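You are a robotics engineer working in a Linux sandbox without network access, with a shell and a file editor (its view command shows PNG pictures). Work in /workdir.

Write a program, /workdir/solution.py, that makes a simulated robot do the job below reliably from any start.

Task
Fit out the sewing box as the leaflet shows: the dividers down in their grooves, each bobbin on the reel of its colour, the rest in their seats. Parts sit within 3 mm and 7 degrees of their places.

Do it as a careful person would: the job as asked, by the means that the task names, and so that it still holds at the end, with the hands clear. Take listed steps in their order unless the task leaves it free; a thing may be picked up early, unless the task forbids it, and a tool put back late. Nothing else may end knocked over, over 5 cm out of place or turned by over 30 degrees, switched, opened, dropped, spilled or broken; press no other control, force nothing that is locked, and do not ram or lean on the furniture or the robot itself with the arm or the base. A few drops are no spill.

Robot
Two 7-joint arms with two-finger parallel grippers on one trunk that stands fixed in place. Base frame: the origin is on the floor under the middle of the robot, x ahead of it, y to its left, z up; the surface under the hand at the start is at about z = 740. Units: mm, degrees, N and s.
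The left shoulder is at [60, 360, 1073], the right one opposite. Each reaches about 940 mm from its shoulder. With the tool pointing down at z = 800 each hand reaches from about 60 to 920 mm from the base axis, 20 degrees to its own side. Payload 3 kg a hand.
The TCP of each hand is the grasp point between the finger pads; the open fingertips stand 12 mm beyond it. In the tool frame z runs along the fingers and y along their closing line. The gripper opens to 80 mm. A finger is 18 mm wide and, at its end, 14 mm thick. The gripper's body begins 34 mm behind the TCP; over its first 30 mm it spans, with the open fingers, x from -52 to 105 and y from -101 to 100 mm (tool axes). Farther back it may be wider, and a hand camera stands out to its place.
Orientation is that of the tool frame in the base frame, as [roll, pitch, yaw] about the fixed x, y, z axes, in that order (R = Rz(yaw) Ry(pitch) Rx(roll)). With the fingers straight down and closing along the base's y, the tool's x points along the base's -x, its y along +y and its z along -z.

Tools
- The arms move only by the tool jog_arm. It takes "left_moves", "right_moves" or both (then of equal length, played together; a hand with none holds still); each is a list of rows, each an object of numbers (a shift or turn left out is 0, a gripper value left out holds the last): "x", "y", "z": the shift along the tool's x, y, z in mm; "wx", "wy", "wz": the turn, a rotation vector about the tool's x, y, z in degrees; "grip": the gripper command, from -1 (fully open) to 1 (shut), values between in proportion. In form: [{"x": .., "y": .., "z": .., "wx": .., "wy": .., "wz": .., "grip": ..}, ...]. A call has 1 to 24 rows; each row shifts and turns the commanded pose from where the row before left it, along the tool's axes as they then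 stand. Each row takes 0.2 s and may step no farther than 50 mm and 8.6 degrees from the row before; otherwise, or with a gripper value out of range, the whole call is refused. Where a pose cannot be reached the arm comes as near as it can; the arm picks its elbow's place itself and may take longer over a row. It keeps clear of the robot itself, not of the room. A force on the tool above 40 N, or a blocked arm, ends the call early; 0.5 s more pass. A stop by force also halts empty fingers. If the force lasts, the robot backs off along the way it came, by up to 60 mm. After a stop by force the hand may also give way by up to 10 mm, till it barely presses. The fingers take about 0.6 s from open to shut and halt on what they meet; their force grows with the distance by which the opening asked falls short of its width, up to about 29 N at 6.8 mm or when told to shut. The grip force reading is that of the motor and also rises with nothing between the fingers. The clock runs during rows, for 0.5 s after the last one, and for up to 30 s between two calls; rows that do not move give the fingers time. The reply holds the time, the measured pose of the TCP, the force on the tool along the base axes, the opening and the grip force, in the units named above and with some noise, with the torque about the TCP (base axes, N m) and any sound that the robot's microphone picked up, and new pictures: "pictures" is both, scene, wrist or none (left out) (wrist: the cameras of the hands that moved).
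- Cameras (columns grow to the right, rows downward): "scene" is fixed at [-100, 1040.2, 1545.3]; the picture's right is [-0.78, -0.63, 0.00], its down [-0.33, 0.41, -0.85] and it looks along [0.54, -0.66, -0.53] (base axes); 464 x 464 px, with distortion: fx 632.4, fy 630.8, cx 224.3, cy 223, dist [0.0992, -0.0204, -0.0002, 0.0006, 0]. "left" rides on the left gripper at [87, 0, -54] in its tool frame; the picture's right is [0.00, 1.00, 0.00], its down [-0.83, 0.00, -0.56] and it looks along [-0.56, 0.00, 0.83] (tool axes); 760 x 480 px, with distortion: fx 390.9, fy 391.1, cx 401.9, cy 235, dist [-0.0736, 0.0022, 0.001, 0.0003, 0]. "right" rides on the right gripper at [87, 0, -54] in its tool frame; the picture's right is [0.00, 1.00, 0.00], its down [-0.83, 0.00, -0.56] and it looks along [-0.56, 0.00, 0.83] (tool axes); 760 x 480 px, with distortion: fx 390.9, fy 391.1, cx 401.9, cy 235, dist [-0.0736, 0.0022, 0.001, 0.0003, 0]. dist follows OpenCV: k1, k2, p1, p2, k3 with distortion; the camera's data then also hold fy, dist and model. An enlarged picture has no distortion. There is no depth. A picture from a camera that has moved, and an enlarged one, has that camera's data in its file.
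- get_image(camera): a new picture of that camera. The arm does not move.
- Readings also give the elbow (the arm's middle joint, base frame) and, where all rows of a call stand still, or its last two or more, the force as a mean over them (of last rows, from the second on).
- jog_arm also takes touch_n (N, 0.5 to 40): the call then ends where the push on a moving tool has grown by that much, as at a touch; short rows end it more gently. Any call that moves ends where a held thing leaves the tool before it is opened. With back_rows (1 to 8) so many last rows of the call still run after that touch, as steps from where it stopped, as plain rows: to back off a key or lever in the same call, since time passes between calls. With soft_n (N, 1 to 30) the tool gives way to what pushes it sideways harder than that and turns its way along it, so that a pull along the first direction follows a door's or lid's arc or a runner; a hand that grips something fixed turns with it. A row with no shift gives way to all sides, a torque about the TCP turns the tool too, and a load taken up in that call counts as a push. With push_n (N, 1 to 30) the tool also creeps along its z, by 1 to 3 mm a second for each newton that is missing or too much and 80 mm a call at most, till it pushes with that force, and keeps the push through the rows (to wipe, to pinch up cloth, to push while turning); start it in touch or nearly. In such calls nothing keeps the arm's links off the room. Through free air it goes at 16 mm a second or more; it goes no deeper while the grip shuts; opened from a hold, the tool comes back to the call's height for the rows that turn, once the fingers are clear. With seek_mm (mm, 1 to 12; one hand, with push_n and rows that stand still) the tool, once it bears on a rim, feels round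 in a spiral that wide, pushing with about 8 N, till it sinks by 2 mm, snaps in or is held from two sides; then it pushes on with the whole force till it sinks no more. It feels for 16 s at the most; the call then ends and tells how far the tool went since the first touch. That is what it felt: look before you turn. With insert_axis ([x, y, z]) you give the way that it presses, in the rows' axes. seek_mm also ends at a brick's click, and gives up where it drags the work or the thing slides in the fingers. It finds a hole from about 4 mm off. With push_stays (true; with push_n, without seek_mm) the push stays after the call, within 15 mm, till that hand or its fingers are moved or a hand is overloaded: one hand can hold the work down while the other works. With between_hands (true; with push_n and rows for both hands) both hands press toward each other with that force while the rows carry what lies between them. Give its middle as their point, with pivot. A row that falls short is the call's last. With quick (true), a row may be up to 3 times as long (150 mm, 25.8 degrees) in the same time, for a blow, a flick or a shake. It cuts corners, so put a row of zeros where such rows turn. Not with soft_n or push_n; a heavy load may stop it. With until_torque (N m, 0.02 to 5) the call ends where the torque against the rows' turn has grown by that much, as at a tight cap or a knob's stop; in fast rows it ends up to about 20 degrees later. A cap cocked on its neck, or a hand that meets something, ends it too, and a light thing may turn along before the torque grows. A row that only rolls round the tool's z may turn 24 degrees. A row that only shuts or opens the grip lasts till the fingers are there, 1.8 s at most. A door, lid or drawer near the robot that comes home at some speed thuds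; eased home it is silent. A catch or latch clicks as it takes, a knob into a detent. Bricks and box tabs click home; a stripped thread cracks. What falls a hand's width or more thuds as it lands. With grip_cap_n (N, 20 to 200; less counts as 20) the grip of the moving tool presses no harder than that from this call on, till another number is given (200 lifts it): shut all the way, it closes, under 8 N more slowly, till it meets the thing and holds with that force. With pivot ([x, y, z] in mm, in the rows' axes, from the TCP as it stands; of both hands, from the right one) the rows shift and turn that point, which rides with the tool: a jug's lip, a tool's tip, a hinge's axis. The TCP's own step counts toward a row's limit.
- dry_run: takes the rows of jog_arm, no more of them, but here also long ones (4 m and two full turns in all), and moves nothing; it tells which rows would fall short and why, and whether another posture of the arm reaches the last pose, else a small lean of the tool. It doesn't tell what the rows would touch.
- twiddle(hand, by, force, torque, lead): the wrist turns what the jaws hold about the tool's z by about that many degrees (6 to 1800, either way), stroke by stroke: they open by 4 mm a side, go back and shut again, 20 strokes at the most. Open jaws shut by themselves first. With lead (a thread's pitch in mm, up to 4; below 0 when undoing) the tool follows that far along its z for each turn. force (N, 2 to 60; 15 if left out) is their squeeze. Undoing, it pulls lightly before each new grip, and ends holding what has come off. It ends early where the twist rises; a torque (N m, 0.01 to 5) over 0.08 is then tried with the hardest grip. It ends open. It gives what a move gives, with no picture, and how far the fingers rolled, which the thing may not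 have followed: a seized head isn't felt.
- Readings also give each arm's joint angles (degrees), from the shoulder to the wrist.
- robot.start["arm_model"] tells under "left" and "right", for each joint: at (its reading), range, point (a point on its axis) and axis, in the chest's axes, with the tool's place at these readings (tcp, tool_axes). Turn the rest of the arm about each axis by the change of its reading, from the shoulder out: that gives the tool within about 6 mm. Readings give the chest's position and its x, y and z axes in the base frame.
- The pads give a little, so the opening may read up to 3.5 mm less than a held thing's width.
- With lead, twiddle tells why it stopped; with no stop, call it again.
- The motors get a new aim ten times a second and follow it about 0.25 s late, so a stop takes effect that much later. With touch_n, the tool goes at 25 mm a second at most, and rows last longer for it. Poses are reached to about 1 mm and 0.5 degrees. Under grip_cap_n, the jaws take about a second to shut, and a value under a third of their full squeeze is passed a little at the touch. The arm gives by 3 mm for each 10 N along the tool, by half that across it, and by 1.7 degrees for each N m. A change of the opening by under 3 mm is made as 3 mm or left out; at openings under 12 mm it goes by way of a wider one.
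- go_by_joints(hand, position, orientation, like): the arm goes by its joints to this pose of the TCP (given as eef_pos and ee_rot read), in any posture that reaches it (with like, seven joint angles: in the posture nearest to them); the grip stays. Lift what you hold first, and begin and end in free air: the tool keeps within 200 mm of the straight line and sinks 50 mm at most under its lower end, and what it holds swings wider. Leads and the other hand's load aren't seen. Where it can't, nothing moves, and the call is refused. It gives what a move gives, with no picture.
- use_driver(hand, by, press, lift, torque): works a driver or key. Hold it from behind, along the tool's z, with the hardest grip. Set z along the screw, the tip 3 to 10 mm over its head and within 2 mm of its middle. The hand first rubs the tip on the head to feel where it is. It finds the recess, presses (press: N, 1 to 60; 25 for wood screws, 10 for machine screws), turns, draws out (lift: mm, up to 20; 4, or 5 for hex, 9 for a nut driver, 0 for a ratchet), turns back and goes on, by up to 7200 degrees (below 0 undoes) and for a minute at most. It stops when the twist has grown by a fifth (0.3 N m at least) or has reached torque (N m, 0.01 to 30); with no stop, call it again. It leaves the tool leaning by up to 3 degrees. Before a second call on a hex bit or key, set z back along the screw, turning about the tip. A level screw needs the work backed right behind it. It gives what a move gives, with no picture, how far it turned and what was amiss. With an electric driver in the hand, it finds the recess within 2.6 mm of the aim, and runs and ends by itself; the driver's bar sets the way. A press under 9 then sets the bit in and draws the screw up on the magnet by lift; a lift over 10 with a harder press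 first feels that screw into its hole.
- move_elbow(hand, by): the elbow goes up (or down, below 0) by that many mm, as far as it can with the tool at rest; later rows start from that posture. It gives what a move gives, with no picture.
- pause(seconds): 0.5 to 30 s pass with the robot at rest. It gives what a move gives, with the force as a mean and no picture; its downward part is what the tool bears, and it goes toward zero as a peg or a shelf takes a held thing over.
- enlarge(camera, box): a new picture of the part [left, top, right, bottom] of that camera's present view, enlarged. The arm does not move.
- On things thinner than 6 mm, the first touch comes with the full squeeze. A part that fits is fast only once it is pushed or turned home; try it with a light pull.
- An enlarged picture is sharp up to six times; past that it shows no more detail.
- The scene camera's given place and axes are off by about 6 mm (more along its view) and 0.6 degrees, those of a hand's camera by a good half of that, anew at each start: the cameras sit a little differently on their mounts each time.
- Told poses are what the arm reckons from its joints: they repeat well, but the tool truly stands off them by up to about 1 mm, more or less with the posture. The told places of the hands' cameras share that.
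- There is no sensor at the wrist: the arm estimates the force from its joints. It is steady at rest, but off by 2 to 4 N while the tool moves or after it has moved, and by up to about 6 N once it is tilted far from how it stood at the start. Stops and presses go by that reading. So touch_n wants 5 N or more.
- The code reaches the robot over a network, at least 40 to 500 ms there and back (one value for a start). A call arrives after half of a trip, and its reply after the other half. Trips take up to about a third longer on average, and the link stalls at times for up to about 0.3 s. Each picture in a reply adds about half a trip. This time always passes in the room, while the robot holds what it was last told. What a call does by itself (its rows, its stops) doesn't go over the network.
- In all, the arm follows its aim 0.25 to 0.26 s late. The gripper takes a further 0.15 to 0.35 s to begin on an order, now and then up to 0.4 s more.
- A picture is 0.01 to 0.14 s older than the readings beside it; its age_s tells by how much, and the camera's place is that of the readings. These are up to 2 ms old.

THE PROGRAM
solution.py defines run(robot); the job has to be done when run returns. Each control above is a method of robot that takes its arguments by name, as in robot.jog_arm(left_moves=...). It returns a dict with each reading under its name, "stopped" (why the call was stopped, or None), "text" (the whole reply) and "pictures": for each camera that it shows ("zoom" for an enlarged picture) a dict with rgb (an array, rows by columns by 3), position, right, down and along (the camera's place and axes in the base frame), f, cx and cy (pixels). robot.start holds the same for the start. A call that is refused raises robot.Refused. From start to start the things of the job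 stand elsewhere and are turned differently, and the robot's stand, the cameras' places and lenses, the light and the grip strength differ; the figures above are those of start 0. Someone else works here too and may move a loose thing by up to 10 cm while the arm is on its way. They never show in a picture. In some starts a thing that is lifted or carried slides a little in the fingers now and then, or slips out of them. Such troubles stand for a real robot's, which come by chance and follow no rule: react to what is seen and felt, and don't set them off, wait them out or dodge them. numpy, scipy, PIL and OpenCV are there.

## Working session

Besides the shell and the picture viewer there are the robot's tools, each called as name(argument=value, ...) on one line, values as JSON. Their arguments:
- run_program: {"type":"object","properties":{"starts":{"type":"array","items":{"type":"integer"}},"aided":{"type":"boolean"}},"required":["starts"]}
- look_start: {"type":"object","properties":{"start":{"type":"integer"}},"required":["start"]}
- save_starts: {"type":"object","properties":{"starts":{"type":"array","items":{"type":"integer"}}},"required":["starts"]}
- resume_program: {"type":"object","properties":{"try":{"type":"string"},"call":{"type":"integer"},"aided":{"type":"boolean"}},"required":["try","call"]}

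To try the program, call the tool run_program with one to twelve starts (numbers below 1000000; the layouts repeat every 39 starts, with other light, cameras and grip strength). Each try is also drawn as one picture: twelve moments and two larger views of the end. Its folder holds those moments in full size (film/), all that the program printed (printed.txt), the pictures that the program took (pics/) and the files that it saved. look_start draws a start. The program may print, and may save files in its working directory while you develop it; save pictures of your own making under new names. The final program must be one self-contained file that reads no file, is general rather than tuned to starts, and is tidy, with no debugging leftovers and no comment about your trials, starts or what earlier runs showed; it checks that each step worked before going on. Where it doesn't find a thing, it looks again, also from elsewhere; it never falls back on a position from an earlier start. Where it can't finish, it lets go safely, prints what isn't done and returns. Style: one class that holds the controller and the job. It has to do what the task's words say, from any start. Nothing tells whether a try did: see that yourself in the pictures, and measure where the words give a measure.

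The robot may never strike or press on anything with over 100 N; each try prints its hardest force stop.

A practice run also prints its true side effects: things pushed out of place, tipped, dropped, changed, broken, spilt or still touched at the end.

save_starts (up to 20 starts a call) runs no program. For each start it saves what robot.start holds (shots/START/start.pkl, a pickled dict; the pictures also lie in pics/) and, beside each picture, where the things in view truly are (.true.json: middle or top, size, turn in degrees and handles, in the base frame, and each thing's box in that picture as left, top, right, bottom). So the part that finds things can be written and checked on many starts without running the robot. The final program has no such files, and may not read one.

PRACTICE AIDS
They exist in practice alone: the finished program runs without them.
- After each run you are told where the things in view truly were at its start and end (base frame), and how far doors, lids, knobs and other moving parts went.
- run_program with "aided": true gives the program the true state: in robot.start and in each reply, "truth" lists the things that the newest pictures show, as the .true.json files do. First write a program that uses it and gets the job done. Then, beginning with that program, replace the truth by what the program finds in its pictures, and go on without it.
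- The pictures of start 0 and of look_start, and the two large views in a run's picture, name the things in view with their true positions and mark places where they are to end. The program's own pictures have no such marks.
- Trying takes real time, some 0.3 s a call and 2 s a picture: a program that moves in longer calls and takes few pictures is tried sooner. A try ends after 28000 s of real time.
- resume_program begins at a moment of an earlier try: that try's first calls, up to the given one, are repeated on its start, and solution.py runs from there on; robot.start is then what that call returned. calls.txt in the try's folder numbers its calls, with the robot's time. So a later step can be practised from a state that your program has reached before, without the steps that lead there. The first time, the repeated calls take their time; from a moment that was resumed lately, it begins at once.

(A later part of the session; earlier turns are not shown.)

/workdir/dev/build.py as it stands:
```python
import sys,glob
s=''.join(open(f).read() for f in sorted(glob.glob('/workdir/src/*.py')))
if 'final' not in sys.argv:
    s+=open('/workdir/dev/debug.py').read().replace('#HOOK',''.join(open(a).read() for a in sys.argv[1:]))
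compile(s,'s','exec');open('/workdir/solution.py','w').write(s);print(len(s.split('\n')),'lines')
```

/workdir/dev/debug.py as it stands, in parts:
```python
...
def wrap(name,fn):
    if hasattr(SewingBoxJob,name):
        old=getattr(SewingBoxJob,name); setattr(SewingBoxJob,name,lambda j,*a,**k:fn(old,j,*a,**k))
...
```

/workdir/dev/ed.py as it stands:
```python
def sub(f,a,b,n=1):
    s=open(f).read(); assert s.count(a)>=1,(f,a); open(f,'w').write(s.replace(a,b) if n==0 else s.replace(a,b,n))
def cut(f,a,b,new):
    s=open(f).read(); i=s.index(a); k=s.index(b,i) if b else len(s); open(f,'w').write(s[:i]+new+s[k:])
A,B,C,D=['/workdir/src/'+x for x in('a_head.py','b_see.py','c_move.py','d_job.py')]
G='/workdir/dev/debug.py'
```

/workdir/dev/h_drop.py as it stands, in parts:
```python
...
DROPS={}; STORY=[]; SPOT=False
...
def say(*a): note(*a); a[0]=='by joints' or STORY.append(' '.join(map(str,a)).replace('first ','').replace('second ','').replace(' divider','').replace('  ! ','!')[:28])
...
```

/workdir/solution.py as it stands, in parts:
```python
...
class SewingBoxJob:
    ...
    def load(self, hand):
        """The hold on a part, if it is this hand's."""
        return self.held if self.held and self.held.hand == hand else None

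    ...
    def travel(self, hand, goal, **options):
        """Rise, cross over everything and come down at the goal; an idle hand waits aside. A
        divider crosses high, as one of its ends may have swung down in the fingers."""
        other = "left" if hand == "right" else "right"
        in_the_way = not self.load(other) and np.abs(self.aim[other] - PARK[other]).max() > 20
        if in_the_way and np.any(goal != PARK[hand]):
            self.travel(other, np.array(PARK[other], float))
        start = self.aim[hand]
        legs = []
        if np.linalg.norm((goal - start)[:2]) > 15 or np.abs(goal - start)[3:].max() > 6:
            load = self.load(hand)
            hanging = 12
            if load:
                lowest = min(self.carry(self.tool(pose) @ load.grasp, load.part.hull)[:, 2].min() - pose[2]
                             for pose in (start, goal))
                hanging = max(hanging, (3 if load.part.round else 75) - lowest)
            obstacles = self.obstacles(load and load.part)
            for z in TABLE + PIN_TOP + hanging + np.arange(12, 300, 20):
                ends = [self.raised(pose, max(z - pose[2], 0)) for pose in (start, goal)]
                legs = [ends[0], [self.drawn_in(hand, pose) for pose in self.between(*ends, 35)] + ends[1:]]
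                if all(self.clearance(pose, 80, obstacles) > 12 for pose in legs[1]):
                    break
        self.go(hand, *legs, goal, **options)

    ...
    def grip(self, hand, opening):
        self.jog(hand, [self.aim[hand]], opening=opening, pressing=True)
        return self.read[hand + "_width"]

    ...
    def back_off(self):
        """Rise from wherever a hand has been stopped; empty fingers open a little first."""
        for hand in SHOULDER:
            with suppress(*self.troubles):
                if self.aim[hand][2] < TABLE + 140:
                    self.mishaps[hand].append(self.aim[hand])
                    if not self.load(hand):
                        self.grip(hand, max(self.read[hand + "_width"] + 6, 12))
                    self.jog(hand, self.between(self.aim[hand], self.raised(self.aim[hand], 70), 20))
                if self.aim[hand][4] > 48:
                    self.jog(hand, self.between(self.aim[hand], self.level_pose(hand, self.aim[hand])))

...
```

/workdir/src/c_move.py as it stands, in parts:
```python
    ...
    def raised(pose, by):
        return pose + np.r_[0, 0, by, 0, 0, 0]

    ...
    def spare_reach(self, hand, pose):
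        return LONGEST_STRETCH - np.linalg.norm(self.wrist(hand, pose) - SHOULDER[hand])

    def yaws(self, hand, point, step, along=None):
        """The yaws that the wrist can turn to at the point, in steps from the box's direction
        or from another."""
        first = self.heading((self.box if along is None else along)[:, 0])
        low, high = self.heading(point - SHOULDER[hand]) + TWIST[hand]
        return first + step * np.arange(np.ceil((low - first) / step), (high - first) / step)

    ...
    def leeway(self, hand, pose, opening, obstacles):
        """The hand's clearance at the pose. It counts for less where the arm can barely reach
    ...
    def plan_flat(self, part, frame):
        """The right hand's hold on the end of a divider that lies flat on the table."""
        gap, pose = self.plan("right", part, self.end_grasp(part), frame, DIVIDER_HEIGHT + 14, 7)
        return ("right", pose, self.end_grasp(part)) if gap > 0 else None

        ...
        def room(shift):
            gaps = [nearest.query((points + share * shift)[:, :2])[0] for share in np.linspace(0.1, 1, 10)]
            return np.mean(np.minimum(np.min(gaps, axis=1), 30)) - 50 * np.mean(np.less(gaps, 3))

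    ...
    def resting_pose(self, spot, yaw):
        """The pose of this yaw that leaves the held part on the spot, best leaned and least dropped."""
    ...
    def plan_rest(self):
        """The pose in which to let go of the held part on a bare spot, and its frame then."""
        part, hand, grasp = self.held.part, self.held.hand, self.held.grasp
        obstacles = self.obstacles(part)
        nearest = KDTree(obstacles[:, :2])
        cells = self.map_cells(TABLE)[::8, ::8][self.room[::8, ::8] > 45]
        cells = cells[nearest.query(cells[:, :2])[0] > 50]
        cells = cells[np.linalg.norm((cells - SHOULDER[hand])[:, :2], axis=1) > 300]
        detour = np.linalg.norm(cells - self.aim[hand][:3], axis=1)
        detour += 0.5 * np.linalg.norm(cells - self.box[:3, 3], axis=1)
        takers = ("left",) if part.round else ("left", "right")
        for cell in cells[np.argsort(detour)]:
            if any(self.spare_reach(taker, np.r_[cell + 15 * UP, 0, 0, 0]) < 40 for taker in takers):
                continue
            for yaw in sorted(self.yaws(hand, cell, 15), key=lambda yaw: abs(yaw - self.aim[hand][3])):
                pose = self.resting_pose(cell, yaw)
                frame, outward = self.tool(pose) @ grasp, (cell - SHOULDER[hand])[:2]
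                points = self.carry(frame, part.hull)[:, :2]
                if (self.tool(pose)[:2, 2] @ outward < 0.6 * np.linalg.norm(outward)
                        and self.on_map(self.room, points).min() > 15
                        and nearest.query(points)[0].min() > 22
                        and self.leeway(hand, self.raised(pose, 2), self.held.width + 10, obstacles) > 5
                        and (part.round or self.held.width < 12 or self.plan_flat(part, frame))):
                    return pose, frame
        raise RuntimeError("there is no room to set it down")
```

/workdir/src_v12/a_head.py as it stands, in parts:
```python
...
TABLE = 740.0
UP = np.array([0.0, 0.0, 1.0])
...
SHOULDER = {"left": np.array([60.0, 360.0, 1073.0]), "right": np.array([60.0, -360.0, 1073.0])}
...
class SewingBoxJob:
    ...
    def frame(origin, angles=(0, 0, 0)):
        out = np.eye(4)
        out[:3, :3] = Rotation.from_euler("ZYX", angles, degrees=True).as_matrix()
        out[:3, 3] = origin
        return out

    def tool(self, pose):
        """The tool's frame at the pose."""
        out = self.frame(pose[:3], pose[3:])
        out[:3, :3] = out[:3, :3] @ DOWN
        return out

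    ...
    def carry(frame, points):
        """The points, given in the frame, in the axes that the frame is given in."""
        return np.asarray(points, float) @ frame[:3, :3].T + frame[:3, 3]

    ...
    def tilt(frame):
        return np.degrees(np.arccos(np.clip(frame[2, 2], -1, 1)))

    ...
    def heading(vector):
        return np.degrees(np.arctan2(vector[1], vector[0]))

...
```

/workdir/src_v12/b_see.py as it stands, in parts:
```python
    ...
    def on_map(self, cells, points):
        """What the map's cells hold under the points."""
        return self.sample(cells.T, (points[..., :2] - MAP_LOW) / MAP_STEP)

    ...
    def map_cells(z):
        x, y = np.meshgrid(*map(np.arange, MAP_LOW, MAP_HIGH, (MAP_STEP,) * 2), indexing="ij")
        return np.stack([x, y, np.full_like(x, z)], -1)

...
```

```bash
cd /workdir && PYTHONPATH=dev python3 - <<'E'
from ed import *
sub(C,'''        """The pose in which to let go of the held part on a bare spot, and its frame then."""''',
'''        """The pose in which to let go of the held part on a bare spot, and its frame then. A round
        part that is held askew goes into the open, where a hand can lean to take it again."""''')
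sub(C,'''        takers = ("left",) if''','''        if part.round and not self.held.upright:
            detour -= 8 * np.minimum(nearest.query(cells[:, :2])[0], 130)
        takers = ("left",) if''')
E
export OMP_NUM_THREADS=1; timeout 560 python3 dev/t64.py 3 24 "needle tube" "thimble" "green reel"
```

```text
needle tube [('1', 46), ('2', 23), ('3', 1), ('4', 1), ('drag', 1)]
thimble [('1', 45), ('2', 25), ('loop', 2)]
green reel [('1', 65), ('2', 7)]
_start456 thimble loop [('l', -13, 30, -13, -20, 40, (360, 480)), ('l', -13, 40, -13, -20, 30, (360, 480)), ('l', -13, 40, -13, -20, 30, (360, 480)), ('l', -13, 40, -13, -20, 30, (360, 480))]
_start543 needle tube 4 [('l', -74, 0, -114, 72, 18, (580, -20)), ('l', -114, 0, -114, 72, 17, (580, -20)), ('l', -114, 0, -114, 72, 17, (580, -20)), ('l', -124, -10, -129, 72, 8, (580, -20))]
_start784 thimble loop [('l', -36, 10, -41, -20, 59, (420, 400)), ('l', -46, 40, -41, -20, 30, (420, 400)), ('l', -46, 40, -41, -20, 30, (420, 400)), ('l', -46, 40, -41, -20, 30, (420, 400))]
_start946 needle tube 3 [('l', -151, 20, -151, 0, 90, (380, 221)), ('l', -61, 40, -61, -20, 30, (380, 200)), ('r', 118, -20, 118, 69, 0, (380, 120))]
93.10505890846252
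```

```bash
cd /workdir && PYTHONPATH=dev python3 - <<'E'
from ed import *
sub(C,'''            detour -= 8 * np.minimum(nearest.query(cells[:, :2])[0], 130)
''','''            detour -= 8 * np.minimum(nearest.query(cells[:, :2])[0], 130)
            detour += 1000 * (np.linalg.norm(cells - part.frame[:3, 3], axis=1) < 100)
''')
E
export OMP_NUM_THREADS=1; timeout 570 python3 dev/t64.py 8 24 "needle tube" "thimble"
```

```text
needle tube [('1', 125), ('2', 60), ('3', 5), ('loop', 2)]
thimble [('1', 126), ('2', 63), ('4', 1), ('5', 1), ('loop', 1)]
_start122 needle tube loop [('l', -25, 20, -25, -20, 50, (359, 460)), ('l', -25, 40, -25, -20, 29, (440, 480)), ('l', -25, 40, -25, -20, 30, (500, 560)), ('l', -25, 40, -25, -20, 29, (420, 480))]
_start456 thimble loop [('l', -13, 30, -13, -20, 40, (360, 540)), ('l', -13, 40, -13, -20, 30, (420, 620)), ('l', -13, 40, -13, -20, 30, (360, 520)), ('l', -13, 40, -13, -20, 30, (380, 620))]
_start496 needle tube 3 [('l', -36, 40, -36, -20, 30, (380, 360)), ('l', -36, 40, -36, -20, 30, (420, 460)), ('l', 123, -20, 98, 70, 0, (400, 380))]
_start543 needle tube loop [('l', -34, 30, -39, -20, 40, (420, 400)), ('l', -34, 40, -39, -20, 30, (500, 400)), ('l', -44, 40, -39, -20, 30, (560, 480)), ('l', -44, 40, -39, -20, 30, (520, 400))]
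_start784 thimble 4 [('l', -36, 10, -41, -20, 59, (420, 400)), ('l', -46, 40, -41, -20, 30, (360, 320)), ('l', -46, 40, -41, -20, 30, (360, 220)), ('l', -216, -20, -161, 56, 14, (380, 120))]
_start784 needle tube 3 [('l', -26, 0, -26, -20, 70, (739, 520)), ('l', -26, 20, -26, -20, 49, (479, 560)), ('l', 133, -20, 108, 70, 0, (420, 480))]
_start946 thimble 5 [('l', -21, 0, -16, -20, 70, (760, 520)), ('l', -21, 20, -16, -20, 49, (500, 560)), ('l', -21, 40, -16, -20, 30, (440, 460)), ('l', -21, 40, -16, -20, 30, (400, 360))]
_start946 needle tube 3 [('l', -21, 20, -16, -20, 49, (399, 340)), ('l', -191, 0, -136, 72, 17, (380, 240)), ('l', -141, -20, -121, 69, 0, (380, 320))]
_start946 needle tube 3 [('l', -1, -10, -1, -20, 80, (779, 500)), ('l', -181, 0, -106, 72, 17, (440, 460)), ('l', -111, -20, -91, 70, 0, (460, 540))]
_start986 needle tube 3 [('l', -67, 20, -67, -20, 49, (320, 121)), ('l', -67, 40, -67, -20, 30, (400, 100)), ('r', 112, -20, 112, 70, 0, (420, 20))]
166.981938123703
```

```bash
cd /workdir && PYTHONPATH=dev python3 - <<'E'
from ed import *
sub(C,'''            detour += 1000 * (np.linalg.norm(cells - part.frame[:3, 3], axis=1) < 100)
''','')
cut(C,'''            for yaw in sorted(self.yaws(hand, cell, 15), key=lambda yaw: abs(yaw''','''                        and self.on_map(self.room, points)''','''            outward = self.frame(0, (self.heading(cell - SHOULDER[hand]), 0, 0))[:3, 0]
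            poses = [self.resting_pose(cell, yaw) for yaw in self.yaws(hand, cell, 15)]
            for pose in sorted(poses, key=lambda pose: abs(pose[3] - self.aim[hand][3])
                               + 500 * part.round * outward @ (self.tool(pose) @ grasp)[:3, 2]):
                frame = self.tool(pose) @ grasp
                points = self.carry(frame, part.hull)[:, :2]
                if (outward @ self.tool(pose)[:3, 2] < 0.6
''')
sub(C,'''A round
        part that is held askew goes into the open, where a hand can lean to take it again."""''','''A round
        part that is held askew goes into the open and with its top toward the shoulder: if it
        falls over, the hand can take it so as to stand it up."""''')
E
sed -n '/def plan_rest/,$p' src/c_move.py; export OMP_NUM_THREADS=1; timeout 570 python3 dev/t64.py 8 24 "needle tube" "thimble"
```

```text
    def plan_rest(self):
        """The pose in which to let go of the held part on a bare spot, and its frame then. A round
        part that is held askew goes into the open and with its top toward the shoulder: if it
        falls over, the hand can take it so as to stand it up."""
        part, hand, grasp = self.held.part, self.held.hand, self.held.grasp
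        obstacles = self.obstacles(part)
        nearest = KDTree(obstacles[:, :2])
        cells = self.map_cells(TABLE)[::8, ::8][self.room[::8, ::8] > 45]
        cells = cells[nearest.query(cells[:, :2])[0] > 50]
        cells = cells[np.linalg.norm((cells - SHOULDER[hand])[:, :2], axis=1) > 300]
        detour = np.linalg.norm(cells - self.aim[hand][:3], axis=1)
        detour += 0.5 * np.linalg.norm(cells - self.box[:3, 3], axis=1)
        if part.round and not self.held.upright:
            detour -= 8 * np.minimum(nearest.query(cells[:, :2])[0], 130)
        takers = ("left",) if part.round else ("left", "right")
        for cell in cells[np.argsort(detour)]:
            if any(self.spare_reach(taker, np.r_[cell + 15 * UP, 0, 0, 0]) < 40 for taker in takers):
                continue
            outward = self.frame(0, (self.heading(cell - SHOULDER[hand]), 0, 0))[:3, 0]
            poses = [self.resting_pose(cell, yaw) for yaw in self.yaws(hand, cell, 15)]
            for pose in sorted(poses, key=lambda pose: abs(pose[3] - self.aim[hand][3])
                               + 500 * part.round * outward @ (self.tool(pose) @ grasp)[:3, 2]):
                frame = self.tool(pose) @ grasp
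                points = self.carry(frame, part.hull)[:, :2]
                if (outward @ self.tool(pose)[:3, 2] < 0.6
                        and self.on_map(self.room, points).min() > 15
                        and nearest.query(points)[0].min() > 22
                        and self.leeway(hand, self.raised(pose, 2), self.held.width + 10, obstacles) > 5
                        and (part.round or self.held.width < 12 or self.plan_flat(part, frame))):
                    return pose, frame
        raise RuntimeError("there is no room to set it down")

needle tube [('1', 121), ('2', 69), ('3', 1), ('loop', 1)]
thimble [('1', 124), ('2', 68)]
_start168 needle tube 3 [('l', -183, 0, -93, 72, 18, (520, 0)), ('l', -93, 0, -63, 72, 17, (420, 0)), ('l', -63, -10, -63, 72, 7, (420, 0))]
_start624 needle tube loop [('l', 94, 0, 54, 72, 17, (500, 440)), ('l', 54, 0, 54, 72, 17, (500, 440)), ('l', 54, 0, 54, 72, 17, (500, 440)), ('l', 54, 0, 54, 72, 17, (500, 440))]
168.648118019104
```

```bash
cd /workdir && PYTHONPATH=dev python3 - <<'E'
from ed import *
cut(C,'''    def plan_rest(self):''',None,'''    def plan_rest(self):
        """The pose in which to let go of the held part on a bare spot, and its frame then. A round
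        part that may fall over goes to a new spot in the open, with its top toward the shoulder,
        so that the hand can next take it in a way that stands it up."""
        part, hand, grasp = self.held.part, self.held.hand, self.held.grasp
        obstacles = self.obstacles(part)
        nearest = KDTree(obstacles[:, :2])
        cells = self.map_cells(TABLE)[::8, ::8][self.room[::8, ::8] > 45]
        cells = cells[nearest.query(cells[:, :2])[0] > 50]
        cells = cells[np.linalg.norm((cells - SHOULDER[hand])[:, :2], axis=1) > 300]
        detour = np.linalg.norm(cells - self.aim[hand][:3], axis=1)
        detour += 0.5 * np.linalg.norm(cells - self.box[:3, 3], axis=1)
        askew = part.round and 10 < self.tilt(self.tool(self.resting_pose(TABLE * UP, 0)) @ grasp) < 170
        if askew:
            detour -= 8 * np.minimum(nearest.query(cells[:, :2])[0], 130)
            detour += 1000 * (np.linalg.norm(cells - part.frame[:3, 3], axis=1) < 100)
        takers = ("left",) if part.round else ("left", "right")
        for cell in cells[np.argsort(detour)]:
            if any(self.spare_reach(taker, np.r_[cell + 15 * UP, 0, 0, 0]) < 40 for taker in takers):
                continue
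            outward = self.frame(0, (self.heading(cell - SHOULDER[hand]), 0, 0))[:3, 0]
            poses = [self.resting_pose(cell, yaw) for yaw in self.yaws(hand, cell, 15)]
            for pose in sorted(poses, key=lambda pose: abs(pose[3] - self.aim[hand][3])
                               + 500 * askew * outward @ (self.tool(pose) @ grasp)[:3, 2]):
                frame = self.tool(pose) @ grasp
                points = self.carry(frame, part.hull)[:, :2]
                if (outward @ self.tool(pose)[:3, 2] < 0.6
                        and self.on_map(self.room, points).min() > 15
                        and nearest.query(points)[0].min() > 22
                        and self.leeway(hand, self.raised(pose, 2), self.held.width + 10, obstacles) > 5
                        and (part.round or self.held.width < 12 or self.plan_flat(part, frame))):
                    return pose, frame
        raise RuntimeError("there is no room to set it down")
''')
E
export OMP_NUM_THREADS=1; timeout 570 python3 dev/t64.py 8 24 "needle tube" "thimble"
```

```text
needle tube [('1', 121), ('2', 69), ('3', 2)]
thimble [('1', 124), ('2', 68)]
_start168 needle tube 3 [('l', -183, 0, -93, 72, 18, (520, 0)), ('l', -93, 0, -63, 72, 17, (420, 0)), ('l', -63, -10, -63, 72, 7, (420, 60))]
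_start624 needle tube 3 [('l', 94, 0, 54, 72, 17, (520, 420)), ('l', 54, 0, 39, 72, 17, (440, 480)), ('l', 34, -20, 39, 70, 0, (420, 440))]
180.43290305137634
```

```bash
cd /workdir && export OMP_NUM_THREADS=1; timeout 570 python3 dev/t64.py 3 24 "red reel" "purple reel" "yellow bobbin" "pincushion" "tape measure"; cat dev/h_drop.py; echo -----; cat dev/c1.py; echo -----; cat dev/debug.py
```

```text
red reel [('1', 64), ('2', 8)]
purple reel [('1', 63), ('2', 9)]
yellow bobbin [('1', 63), ('2', 9)]
pincushion [('1', 65), ('2', 7)]
tape measure [('1', 63), ('2', 9)]
163.90466928482056
# practice hook: let go of chosen parts in mid-carry
import random
DROPS={}; STORY=[]; SPOT=False
def w_travel(old,j,hand,goal,**k):
    h=j.load(hand)
    if h and h.part.name in DROPS and sys._getframe(2).f_code.co_name=='look' and np.linalg.norm((goal-j.aim[hand])[:2])>60 and h.upright:
        share=DROPS.pop(h.part.name);a=j.aim[hand].copy();a[2]=max(TABLE+PIN_TOP+h.part.hold+(15 if h.part.round else 22),a[2]);b=goal.copy();b[2]=a[2]
        if SPOT:
            r=random.Random(h.part.name+SEED+str(goal.round()));y=r.uniform(12,66)*np.sign(h.part.seat[1,3]);x=np.clip(h.part.seat[0,3]+r.uniform(-35,35),-120,120);b[:2]+=(j.carry(j.box,(x,y,0))-(j.box@h.part.seat)[:3,3])[:2];share=1
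        j.go(hand,a);way=[j.drawn_in(hand,p) for p in j.between(a,a+(b-a)*share,35)]
        n=max(len(way)-3,0)
        if SPOT: j.go(hand,way);way=way[-1:]*2;n=0
        if n: j.jog(hand,way[:n])
        note('DROP',h.part.name,round(share,2));j.jog(hand,way[n:],opening=min(h.width+12,80))
        h.part.frame=j.frame(np.r_[j.aim[hand][:2],TABLE-50]);j.held=None
        raise RuntimeError('dropped')
    return old(j,hand,goal,**k)
wrap('travel',w_travel)
_print=print
def print(*a,**k):
    if 'file' in k: return _print(*a,**k)
    s=' '.join(map(str,a)).split(': ')[-1]
    if s!='dropped': STORY.append(s[:26])
def say(*a): note(*a); a[0]=='by joints' or STORY.append(' '.join(map(str,a)).replace('first ','').replace('second ','').replace(' divider','').replace('  ! ','!')[:28])
class Enough(Exception): pass
def w_fit2(old,j,p):
    try: return old(j,p)
    except Enough: return False
wrap('fit',w_fit2)
def w_again2(old,j,p,a):
    if a>CAP: raise Enough
    try: return old(j,p,a)
    finally:
        if p.frame is not None:
            m=j.carry(np.linalg.inv(j.box),j.carry(p.frame,p.middle));STORY.append('@%d,%d,%d/%d'%(*m,j.tilt(p.frame)))
wrap('find_again',w_again2)
def w_run(old,j):
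    rng=random.Random(str(j.read['left_eef_pos'])+SEED)
    global WHICH
    if isinstance(WHICH,tuple): WHICH=[p.name for n,(a,b) in zip(WHICH,((0,3),(3,8),(8,13),(13,17))) for p in rng.sample(j.parts[a:b],n)]
    for p in j.parts:
        if any(w in p.name for w in WHICH): DROPS[p.name]=rng.uniform(LOW,1)
    j.survey()
    for p in j.parts:
        if not any(w in p.name for w in ONLY) or p.name.endswith('bobbin') and not j.parts[j.parts.index(p)-5].done: continue
        STORY.clear();n=R.n;p.done=j.fit(p)
        if p.done: p.frame=j.box@p.seat
        if STORY or not p.done: _print(f'#{n}',p.name,'ok' if p.done else 'FAIL',R.n-n,' '.join(STORY).replace('set_down','sd')[:330])
        if not p.done: break
    STORY.clear()
wrap('run',w_run)
-----
SEED='g';CAP=13;LOW=0.88;SPOT=True;WHICH=['red bobbin','green bobbin','blue bobbin','thimble'];ONLY=['divider','reel','bobbin','thimble']
-----


# ======================= debug wrapper (not part of the final program)
import pickle, time, traceback
np.set_printoptions(precision=2, suppress=True, linewidth=200)
class Rec:
    def __init__(s, r): s.r=r; s.start=r.start; s.Refused=r.Refused; s.n=0; s.job=None; s.t=0
    def __getattr__(s, name):
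        def call(**k):
            o=getattr(s.r,name)(**k); s.n+=1; s.t=o.get('time',s.t)
            h='left' if 'left_moves' in k or k.get('hand')=='left' else 'right'
            opt={a:b for a,b in k.items() if not a.endswith('moves') and a!='pictures'}
            if name=='go_by_joints': say('by joints',h,o[h+'_joint angles'])
            if h+'_width' in o:
                extra=[l for l in o['text'].split('\n') if not l.startswith(('left','right','time','chest','stopped','stops so far','hardest press'))]
                stop=(o['stopped'] or '').replace('the force on the tool changed by as much as was asked; the commanded pose now lies on the row\'s line, as far along as the tool got','touch').replace('stopped in ','')
                log.write(f"#{s.n} t{s.t} {h[0]} n{len(k.get(h+'_moves',[]))} {opt or ''} p{o[h+'_eef_pos']} r{o[h+'_ee_rot']} F{o[h+'_force']} T{o[h+'_wrist_torque']} w{o[h+'_width']} {stop} {extra or ''}\n")
                if extra or stop and not stop.endswith('touch'): say('  !',stop[:60],extra or '')
            if o.get('pictures') or 'truth' in o: s.truth=o.get('truth')
            return o
        return call
log=open('log.txt','w',buffering=1)
def say(*a):
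    print(f'#{R.n}',*a); print('   ',*a,file=log)
def note(*a): print('   ',*a,file=log)
def six(f): return np.r_[f[:3,3],Rotation.from_matrix(f[:3,:3]).as_rotvec(degrees=True)]
def dif(a,b,ax=np.eye(3)): return np.r_[ax.T@(b-a)[:3,3],ax.T@Rotation.from_matrix(b[:3,:3]@a[:3,:3].T).as_rotvec(degrees=True)]
def state(j): return dict(aim=j.aim,mount=j.mount,told_mount=j.told_mount,table_colour=j.table_colour,box=j.box,held=j.held and (j.held.part.name,j.held.grasp),parts={p.name:(p.frame,p.done) for p in j.parts})
def wrap(name,fn):
    if hasattr(SewingBoxJob,name):
        old=getattr(SewingBoxJob,name); setattr(SewingBoxJob,name,lambda j,*a,**k:fn(old,j,*a,**k))
def w_view(old,j,hand,pic):
    pickle.dump((hand,{**pic,'rgb':cv2.imencode('.png',pic['rgb'])[1]},{k:v for k,v in j.read.items() if k not in('pictures','arm_model')},state(j)),open(f'v{R.n:03d}.pkl','wb'))
    return old(j,hand,pic)
wrap('make_view',w_view)
def w_align(old,j,views,e,f,spread,reaches,axes=np.eye(3),**k):
    o=old(j,views,e,f,spread,reaches,axes,**k); print(f'      align {sys._getframe(2).f_code.co_name}',dif(f,o[0],axes),round(o[1],2),file=log); return o
import sys
ALIGN=SewingBoxJob.align;wrap('align',w_align)
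def w_take(old,j,p,h,pose,o,**k):
    print('      take',p.name,h,pose,round(o,1),file=log); return old(j,p,h,pose,o,**k)
wrap('take',w_take)
def w_sits(old,j,p,v):
    o=old(j,p,v);s=j.box@p.seat;f,met=ALIGN(j,v,j.part_edges(p),s,(1,1,0,0,0,0),(4,2));who=sys._getframe(2).f_code.co_name
    print('      sits',p.name,o,len(v),who,'|',round(met,2),round(j.likeness(p,f,v),2),round(np.linalg.norm(f-s),2),file=log)
    if o==(who=='find_again'): say('sits',o,p.name,who)
    return o
wrap('sits',w_sits)
def truth_of(j,p,near):
    key=p.name.replace('first ','').replace('second ','').split()
    c=[t for t in j.read.get('truth') or [] if all(k in t['name'] for k in key)]
    return min(c,key=lambda t:np.linalg.norm(t['centre']-near),default=None)
def w_again(old,j,p,a):
    try: return old(j,p,a)
    finally:
        if p.frame is not None:
            m=j.carry(p.frame,p.middle);t=truth_of(j,p,m);note('found',p.name,m.round(),'tilt',round(j.tilt(p.frame)),*(['true',t['centre'],t['tilt']] if t else []))
wrap('find_again',w_again)
def w_held(old,j,v):
    p=j.held.part;f=v.tool@j.held.grasp;mid=j.carry(f,p.middle);t=truth_of(j,p,mid)
    if t:
        d=v.tool[:3,:3].T@(t['centre']-mid)
        print('      true',d,t['tilt'],file=log)
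        if np.linalg.norm(d)>2.5 or 1<t['tilt']<179: say('SLID',p.name,d.round(1),t['tilt'])
    g=j.held.grasp.copy();old(j,v);print('      fit',dif(g,j.held.grasp),file=log)
wrap('check_held',w_held)
def w_fit(old,j,p,*a):
    pickle.dump((state(j),j.table,j.room,j.clutter),open(f's{R.n:03d}.pkl','wb'))
    print('=====',p.name,R.n,file=log); t=R.t; o=old(j,p,*a); o or say(p.name,o,round(R.t-t),'s'); return o
wrap('fit',w_fit)
def w_say(n):
    def f(old,j,*a,**k): say(n); return old(j,*a,**k)
    wrap(n,f)
for n in('set_down','pass_over','drag','take_out'): w_say(n)
def w_box(old,j,h):
    b=j.box.copy();o=old(j,h);d=dif(b,j.box)
    if np.linalg.norm(d)>2: say('box moved',d[[0,1,5]].round())
    return o
wrap('find_box_again',w_box)
def w_ins(old,j,*a,**k):
    s=j.box@j.held.part.seat; b=j.box[:3,:3]; e0=dif(s,j.held_frame(),b); o=old(j,*a,**k)
    print('      insert',round(o,1),'from',e0,'to',dif(s,j.held_frame(),b),file=log)
    if abs(o)>2: say('insert stopped at',round(o,1))
    return o
wrap('insert',w_ins)
def w_press(old,j,p,h):
    o=old(j,p,h);print('      pressed',o,round(j.measured(h)[2]-p.frame[2,3]-38,1),file=log);o or say('not down');return o
wrap('press_home',w_press)
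def w_sq(old,j):
    g=j.held.grasp.copy();old(j);print('      squared',dif(g,j.held.grasp)[2].round(1),file=log)
wrap('square_up',w_sq)
def w_survey(old,j):
    if RESUME:
        st,j.table,j.room,j.clutter=pickle.loads(RESUME); restore(j,st); return
    old(j); say('survey',six(j.box),[p.name for p in j.parts if p.frame is None])
def restore(j,st):
    for k in('aim','mount','told_mount','table_colour','box'): setattr(j,k,st[k])
    for p in j.parts: p.frame,p.done=st['parts'][p.name]
wrap('survey',w_survey)
RESUME=None
#HOOK
def run(robot):
    global R
    R=Rec(robot); t=time.time()
    try: SewingBoxJob(R).run()
    except Exception: traceback.print_exc(file=sys.stdout)
    say('end',R.t,'cpu',round(time.process_time()))
```

```bash
cd /workdir && PYTHONPATH=dev python3 - <<'E'
from ed import *
sub(D,'''        """Rise from wherever a hand has been stopped; empty fingers open a little first."""''',
'''        """Rise from wherever a hand has been stopped; empty fingers open a little first. A round
        part may have shifted in the fingers by then, so it is to be set down and taken anew."""''')
sub(D,'''                        self.grip(hand, max(self.read[hand + "_width"] + 6, 12))
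''','''                        self.grip(hand, max(self.read[hand + "_width"] + 6, 12))
                    elif self.held.part.round:
                        self.held.upright = False
''')
sub(C,"(3 if load.part.round else 75) - lowest","(10 if load.part.round else 75) - lowest")
E
cat > dev/h_slide.py <<'E'
# practice hook: take a part higher than the program believes, once
SLIDE={'needle tube':13}
def w_take3(old,j,p,h,pose,o,**k):
    if p.name in SLIDE and p.name not in DROPS and j.tilt(p.frame)<5:
        d=SLIDE.pop(p.name);p.frame=p.frame.copy();p.frame[2,3]+=d;pose=j.raised(pose,d);say('HIGH')
    return old(j,p,h,pose,o,**k)
wrap('take',w_take3)
E
cat > dev/c1.py <<'E'
SEED='h';CAP=13;LOW=0.25;SPOT=False;WHICH=['needle tube','thimble','yellow reel'];ONLY=['divider','reel','bobbin','thimble','tube']
E
sed -i 's/rng.uniform(LOW,1)/rng.uniform(LOW,HIGH)/; s/^DROPS={}; STORY/HIGH=1; DROPS={}; STORY/' dev/h_drop.py; echo "HIGH=0.6" >> dev/c1.py
python3 dev/build.py dev/h_drop.py dev/h_slide.py dev/c1.py; python3 dev/lint.py; awk 'length>115' src/*.py
```

```text
1935 lines
unused methods set()
unknown self attrs set()
unused globals set()
box_edges unused {'view', 'frame'} missing set()
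```

run_program(starts=[1,8,15,22,29,32], aided=true)

```text
start 1: the program ran to its end; ended at 935 s after 317 calls; force stops 0; side effects: none; picture: runs/055_start1/film.png
truly, at the start (base frame, mm): sewing box middle [481.0, 147.0, 774.0], turned 135.0 degrees; long divider middle [642.0, 419.0, 759.0], turned 17.0 degrees; short divider middle [653.0, 385.0, 759.0], turned 17.0 degrees; short divider middle [663.0, 350.0, 759.0], turned 17.0 degrees; red cotton reel middle [779.0, -217.0, 760.0], turned 47.0 degrees; red bobbin middle [732.0, 7.0, 746.0], turned 70.0 degrees; yellow cotton reel middle [591.0, -44.0, 760.0], turned 90.0 degrees; yellow bobbin middle [567.0, -100.0, 746.0], turned -61.0 degrees; green cotton reel middle [563.0, -277.0, 760.0], turned 117.0 degrees; green bobbin middle [347.0, -47.0, 746.0], turned 34.0 degrees; blue cotton reel middle [714.0, 205.0, 760.0], turned -114.0 degrees; blue bobbin middle [691.0, -4.0, 746.0], turned 17.0 degrees; purple cotton reel middle [625.0, -184.0, 760.0], turned -22.0 degrees; purple bobbin middle [710.0, 79.0, 746.0], turned 58.0 degrees; needle tube middle [545.0, -53.0, 772.0], turned 46.0 degrees; round tape measure middle [485.0, -226.0, 750.0], turned -85.0 degrees
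truly, at the end (base frame, mm): sewing box middle [481.0, 147.0, 774.0], turned 135.0 degrees; long divider middle [481.0, 147.0, 765.0], turned -45.0 degrees; short divider middle [514.0, 115.0, 765.0], turned -135.0 degrees; short divider middle [450.0, 179.0, 765.0], turned -135.0 degrees; red cotton reel middle [531.0, 42.0, 772.0], turned 2.0 degrees; red bobbin middle [530.0, 41.0, 798.0], turned 61.0 degrees; yellow cotton reel middle [502.0, 70.0, 772.0], turned 132.0 degrees; yellow bobbin middle [501.0, 71.0, 798.0], turned -1.0 degrees; green cotton reel middle [467.0, 104.0, 772.0], turned -133.0 degrees; green bobbin middle [467.0, 105.0, 798.0], turned 39.0 degrees; blue cotton reel middle [405.0, 166.0, 772.0], turned -129.0 degrees; blue bobbin middle [404.0, 166.0, 798.0], turned 47.0 degrees; purple cotton reel middle [376.0, 196.0, 772.0], turned 77.0 degrees; purple bobbin middle [376.0, 195.0, 798.0], turned 58.0 degrees; needle tube middle [438.0, 133.0, 784.0], turned 68.0 degrees; round tape measure middle [485.0, -226.0, 750.0], turned -85.0 degrees
#95 yellow reel ok 31 @-178,53,20/0
#214 thimble ok 54 @-1,177,10/90 sd @-112,246,11/0
#268 needle tube ok 49 @-120,82,69/0 HIGH SLID needle tube [ 0.7 -0.4  insert stopped at 12.3 SLID needle tube [ 0.4 -0.1  insert stopped at 12.3 sd

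start 8: the program ran to its end; ended at 1152 s after 350 calls; force stops 0; side effects: none; picture: runs/055_start8/film.png
truly, at the start (base frame, mm): sewing box middle [654.0, 260.0, 774.0], turned 174.0 degrees; long divider middle [705.0, 494.0, 759.0], turned 28.0 degrees; short divider middle [722.0, 462.0, 759.0], turned 28.0 degrees; short divider middle [739.0, 430.0, 759.0], turned 28.0 degrees; red cotton reel middle [474.0, 150.0, 760.0], turned -171.0 degrees; red bobbin middle [672.0, 31.0, 746.0], turned 7.0 degrees; yellow cotton reel middle [914.0, -152.0, 760.0], turned -149.0 degrees; yellow bobbin middle [602.0, 101.0, 746.0], turned -80.0 degrees; green cotton reel middle [617.0, 25.0, 760.0], turned -37.0 degrees; green bobbin middle [629.0, -32.0, 746.0], turned -41.0 degrees; blue cotton reel middle [788.0, -88.0, 760.0], turned -121.0 degrees; blue bobbin middle [475.0, 52.0, 746.0], turned -147.0 degrees; purple cotton reel middle [455.0, -91.0, 760.0], turned 107.0 degrees; purple bobbin middle [567.0, -19.0, 746.0], turned 141.0 degrees; needle tube middle [789.0, -2.0, 772.0], turned 48.0 degrees; round tape measure middle [780.0, 112.0, 750.0], turned 107.0 degrees
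truly, at the end (base frame, mm): sewing box middle [654.0, 260.0, 774.0], turned 174.0 degrees; long divider middle [654.0, 260.0, 765.0], turned -6.0 degrees; short divider middle [699.0, 256.0, 765.0], turned -96.0 degrees; short divider middle [609.0, 265.0, 765.0], turned -95.0 degrees; red cotton reel middle [759.0, 210.0, 772.0], turned -166.0 degrees; red bobbin middle [758.0, 209.0, 798.0], turned 22.0 degrees; yellow cotton reel middle [718.0, 214.0, 772.0], turned 16.0 degrees; yellow bobbin middle [718.0, 213.0, 798.0], turned -65.0 degrees; green cotton reel middle [670.0, 218.0, 772.0], turned -17.0 degrees; green bobbin middle [670.0, 219.0, 798.0], turned -21.0 degrees; blue cotton reel middle [582.0, 226.0, 772.0], turned -136.0 degrees; blue bobbin middle [582.0, 227.0, 798.0], turned -127.0 degrees; purple cotton reel middle [542.0, 231.0, 772.0], turned 82.0 degrees; purple bobbin middle [542.0, 231.0, 798.0], turned 155.0 degrees; needle tube middle [629.0, 222.0, 784.0], turned 120.0 degrees; round tape measure middle [780.0, 112.0, 750.0], turned 107.0 degrees
#38 first short divider ok 21 SLID short [ 0.9 -0.4  2.6] 
#89 yellow reel ok 34 @-197,234,20/0
#207 thimble ok 68 the fingers did not get ho @23,110,11/0 @56,117,7/90 sd @65,229,11/0
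#275 needle tube ok 75 it fell short @-159,247,32/0 @-81,157,32/0 HIGH SLID needle tube [-0.7 -0.1  it fell short sd @100,150,32/0

start 15: the program ran to its end; ended at 978 s after 329 calls; force stops 0; side effects: none; picture: runs/055_start15/film.png
truly, at the start (base frame, mm): sewing box middle [507.0, 246.0, 774.0], turned -111.0 degrees; long divider middle [705.0, 493.0, 759.0], turned 23.0 degrees; short divider middle [720.0, 460.0, 759.0], turned 23.0 degrees; short divider middle [734.0, 427.0, 759.0], turned 23.0 degrees; red cotton reel middle [558.0, -81.0, 760.0], turned -173.0 degrees; red bobbin middle [721.0, 315.0, 746.0], turned -12.0 degrees; yellow cotton reel middle [713.0, -30.0, 760.0], turned -110.0 degrees; yellow bobbin middle [659.0, -148.0, 746.0], turned 99.0 degrees; green cotton reel middle [552.0, -222.0, 760.0], turned -111.0 degrees; green bobbin middle [522.0, -19.0, 746.0], turned 121.0 degrees; blue cotton reel middle [500.0, 45.0, 760.0], turned 61.0 degrees; blue bobbin middle [764.0, 250.0, 746.0], turned -97.0 degrees; purple cotton reel middle [732.0, -221.0, 760.0], turned -56.0 degrees; purple bobbin middle [688.0, 109.0, 746.0], turned 97.0 degrees; needle tube middle [743.0, 38.0, 772.0], turned 143.0 degrees; round tape measure middle [652.0, 7.0, 750.0], turned -81.0 degrees
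truly, at the end (base frame, mm): sewing box middle [507.0, 247.0, 774.0], turned -110.0 degrees; long divider middle [507.0, 247.0, 765.0], turned 70.0 degrees; short divider middle [523.0, 289.0, 765.0], turned -20.0 degrees; short divider middle [491.0, 204.0, 765.0], turned -20.0 degrees; red cotton reel middle [583.0, 335.0, 772.0], turned -77.0 degrees; red bobbin middle [583.0, 335.0, 798.0], turned -12.0 degrees; yellow cotton reel middle [569.0, 297.0, 772.0], turned 129.0 degrees; yellow bobbin middle [569.0, 297.0, 798.0], turned -11.0 degrees; green cotton reel middle [551.0, 251.0, 772.0], turned -81.0 degrees; green bobbin middle [552.0, 252.0, 798.0], turned 131.0 degrees; blue cotton reel middle [521.0, 169.0, 772.0], turned -4.0 degrees; blue bobbin middle [521.0, 168.0, 798.0], turned -107.0 degrees; purple cotton reel middle [507.0, 131.0, 772.0], turned -16.0 degrees; purple bobbin middle [507.0, 130.0, 798.0], turned 92.0 degrees; needle tube middle [537.0, 213.0, 784.0], turned -154.0 degrees; round tape measure middle [652.0, 7.0, 750.0], turned -81.0 degrees
#90 yellow reel ok 48 @106,186,12/90 sd @206,-15,20/0
#228 thimble ok 32 @175,293,11/0
#260 needle tube ok 69 @64,217,8/89 sd @4,185,32/0 HIGH SLID needle tube [-1.5  0.8  insert stopped at 12.5 SLID needle tube [-1.2 -0.1  insert stopped at 12.8 sd

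start 22: the program ran to its end; ended at 1326 s after 401 calls; force stops 0; side effects: none; picture: runs/055_start22/film.png
truly, at the start (base frame, mm): sewing box middle [573.0, 141.0, 774.0], turned -90.0 degrees; long divider middle [583.0, 401.0, 759.0], turned 18.0 degrees; short divider middle [594.0, 367.0, 759.0], turned 18.0 degrees; short divider middle [605.0, 333.0, 759.0], turned 18.0 degrees; red cotton reel middle [517.0, -76.0, 760.0], turned 172.0 degrees; red bobbin middle [862.0, -250.0, 746.0], turned -137.0 degrees; yellow cotton reel middle [673.0, -181.0, 760.0], turned 15.0 degrees; yellow bobbin middle [754.0, -137.0, 746.0], turned -21.0 degrees; green cotton reel middle [763.0, 64.0, 760.0], turned -91.0 degrees; green bobbin middle [410.0, 185.0, 746.0], turned 116.0 degrees; blue cotton reel middle [756.0, 140.0, 760.0], turned -120.0 degrees; blue bobbin middle [791.0, -190.0, 746.0], turned 14.0 degrees; purple cotton reel middle [613.0, -43.0, 760.0], turned -74.0 degrees; purple bobbin middle [641.0, -104.0, 746.0], turned 90.0 degrees; needle tube middle [612.0, -139.0, 772.0], turned 3.0 degrees; round tape measure middle [611.0, -234.0, 750.0], turned -157.0 degrees
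truly, at the end (base frame, mm): sewing box middle [573.0, 141.0, 774.0], turned -90.0 degrees; long divider middle [573.0, 141.0, 765.0], turned -90.0 degrees; short divider middle [573.0, 186.0, 765.0], turned 0.0 degrees; short divider middle [573.0, 96.0, 765.0], turned -180.0 degrees; red cotton reel middle [613.0, 250.0, 772.0], turned 137.0 degrees; red bobbin middle [612.0, 250.0, 798.0], turned -122.0 degrees; yellow cotton reel middle [613.0, 209.0, 772.0], turned -146.0 degrees; yellow bobbin middle [614.0, 210.0, 798.0], turned 4.0 degrees; green cotton reel middle [613.0, 161.0, 772.0], turned -140.0 degrees; green bobbin middle [613.0, 162.0, 798.0], turned 127.0 degrees; blue cotton reel middle [614.0, 73.0, 772.0], turned -175.0 degrees; blue bobbin middle [614.0, 74.0, 798.0], turned 44.0 degrees; purple cotton reel middle [614.0, 32.0, 772.0], turned -73.0 degrees; purple bobbin middle [615.0, 32.0, 798.0], turned 120.0 degrees; needle tube middle [614.0, 121.0, 784.0], turned 132.0 degrees; round tape measure middle [555.0, -361.0, 750.0], turned -128.0 degrees
#85 yellow reel ok 34 @205,51,20/0
#211 thimble ok 116 ! ['heard: thud'] @106,98,9/90 sd @80,-214,11/0 it was not found @77,-212,10/89 sd @7,-242,11/0
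#327 needle tube ok 74 @353,59,8/90 sd @301,-16,32/0 HIGH SLID needle tube [-0.1 -0.1  insert stopped at 13.5 SLID needle tube [-0.5 -0.3  insert stopped at 13.5 sd

start 29: the program ran to its end; ended at 1335 s after 432 calls; force stops 0; side effects: none; picture: runs/055_start29/film.png
truly, at the start (base frame, mm): sewing box middle [702.0, 126.0, 774.0], turned -105.0 degrees; long divider middle [591.0, 420.0, 759.0], turned -26.0 degrees; short divider middle [576.0, 388.0, 759.0], turned -26.0 degrees; short divider middle [560.0, 356.0, 759.0], turned -26.0 degrees; red cotton reel middle [613.0, -329.0, 760.0], turned 137.0 degrees; red bobbin middle [809.0, -210.0, 746.0], turned -54.0 degrees; yellow cotton reel middle [595.0, -275.0, 760.0], turned 152.0 degrees; yellow bobbin middle [714.0, -72.0, 746.0], turned -1.0 degrees; green cotton reel middle [517.0, 205.0, 760.0], turned -147.0 degrees; green bobbin middle [669.0, -96.0, 746.0], turned -160.0 degrees; blue cotton reel middle [493.0, -10.0, 760.0], turned 45.0 degrees; blue bobbin middle [594.0, -168.0, 746.0], turned -6.0 degrees; purple cotton reel middle [550.0, 107.0, 760.0], turned 111.0 degrees; purple bobbin middle [617.0, -124.0, 746.0], turned -104.0 degrees; needle tube middle [762.0, -112.0, 772.0], turned -73.0 degrees; round tape measure middle [461.0, -306.0, 750.0], turned -97.0 degrees
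truly, at the end (base frame, mm): sewing box middle [701.0, 125.0, 774.0], turned -105.0 degrees; long divider middle [701.0, 125.0, 765.0], turned -105.0 degrees; short divider middle [712.0, 169.0, 765.0], turned -15.0 degrees; short divider middle [690.0, 82.0, 765.0], turned -15.0 degrees; red cotton reel middle [768.0, 220.0, 772.0], turned -108.0 degrees; red bobbin middle [768.0, 220.0, 798.0], turned 16.0 degrees; yellow cotton reel middle [757.0, 181.0, 772.0], turned -79.0 degrees; yellow bobbin middle [758.0, 181.0, 798.0], turned 59.0 degrees; green cotton reel middle [746.0, 135.0, 772.0], turned 144.0 degrees; green bobbin middle [746.0, 134.0, 798.0], turned -135.0 degrees; blue cotton reel middle [723.0, 50.0, 772.0], turned 70.0 degrees; blue bobbin middle [723.0, 50.0, 798.0], turned 9.0 degrees; purple cotton reel middle [712.0, 9.0, 772.0], turned 46.0 degrees; purple bobbin middle [712.0, 9.0, 798.0], turned -99.0 degrees; needle tube middle [734.0, 95.0, 784.0], turned 121.0 degrees; round tape measure middle [461.0, -306.0, 750.0], turned -97.0 degrees
#38 first short divider ok 19 SLID short [-5.2 -0.1  0.3]  SLID short [-5.2 -0.5 -0.6] 
#75 red reel ok 23 sd
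#98 yellow reel ok 46 sd @227,-30,20/0
#176 red bobbin ok 24 sd
#200 yellow bobbin ok 23 sd
#254 thimble ok 69 @148,-198,12/143 sd @42,-216,10/90 sd @25,-297,11/0
#323 needle tube ok 109 @134,131,8/90 sd @279,-66,8/90 sd @229,-62,32/0 HIGH SLID needle tube [-0.3  0.6  insert stopped at 13.3 SLID needle tube [-0.8 -0.8  it fell short sd @-38,-135,32/0

start 32: the program ran to its end; ended at 1011 s after 323 calls; force stops 0; side effects: sew thimble is still touched; picture: runs/055_start32/film.png
truly, at the start (base frame, mm): sewing box middle [491.0, 53.0, 774.0], turned -4.0 degrees; long divider middle [690.0, 389.0, 759.0], turned -3.0 degrees; short divider middle [689.0, 353.0, 759.0], turned -3.0 degrees; short divider middle [687.0, 317.0, 759.0], turned -3.0 degrees; red cotton reel middle [567.0, -106.0, 760.0], turned -78.0 degrees; red bobbin middle [755.0, -110.0, 746.0], turned 147.0 degrees; yellow cotton reel middle [345.0, -82.0, 760.0], turned -122.0 degrees; yellow bobbin middle [557.0, -156.0, 746.0], turned -25.0 degrees; green cotton reel middle [385.0, -195.0, 760.0], turned -145.0 degrees; green bobbin middle [722.0, -191.0, 746.0], turned 18.0 degrees; blue cotton reel middle [624.0, 186.0, 760.0], turned 151.0 degrees; blue bobbin middle [577.0, -376.0, 746.0], turned 129.0 degrees; purple cotton reel middle [727.0, 2.0, 760.0], turned 0.0 degrees; purple bobbin middle [419.0, -130.0, 746.0], turned -88.0 degrees; needle tube middle [516.0, -160.0, 772.0], turned 16.0 degrees; round tape measure middle [606.0, -232.0, 750.0], turned 165.0 degrees
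truly, at the end (base frame, mm): sewing box middle [490.0, 53.0, 774.0], turned -3.0 degrees; long divider middle [490.0, 53.0, 765.0], turned -3.0 degrees; short divider middle [446.0, 56.0, 765.0], turned -93.0 degrees; short divider middle [535.0, 51.0, 765.0], turned -93.0 degrees; red cotton reel middle [384.0, 99.0, 772.0], turned -93.0 degrees; red bobbin middle [384.0, 99.0, 798.0], turned 173.0 degrees; yellow cotton reel middle [425.0, 97.0, 772.0], turned -91.0 degrees; yellow bobbin middle [425.0, 97.0, 798.0], turned 64.0 degrees; green cotton reel middle [472.0, 94.0, 772.0], turned -151.0 degrees; green bobbin middle [472.0, 94.0, 798.0], turned 47.0 degrees; blue cotton reel middle [561.0, 89.0, 772.0], turned 166.0 degrees; blue bobbin middle [561.0, 89.0, 798.0], turned 151.0 degrees; purple cotton reel middle [602.0, 86.0, 772.0], turned 6.0 degrees; purple bobbin middle [602.0, 87.0, 798.0], turned -83.0 degrees; needle tube middle [516.0, -160.0, 772.0], turned 16.0 degrees; round tape measure middle [606.0, -232.0, 750.0], turned 165.0 degrees
#40 first short divider ok 21 SLID short [0.9 0.2 1.6] 2
#61 second short divider ok 18 SLID short [0.6 0.1 1.6] 2
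#90 yellow reel ok 50 @-121,-122,13/90 sd @-161,-199,20/0
#140 green reel ok 14 insert stopped at 3.7
#227 thimble FAIL 96 @10,-261,11/155 sd @-70,-315,10/90 the fingers met something  @-70,-315,10/90 sd it fell short sd it fell short sd it fell short sd it fell short sd it fell short sd it fell short sd it fell short sd it fell short sd it fell short sd it fell short sd it fell short sd it fell short sd it fell short sd it fell short sd it fell sho
```

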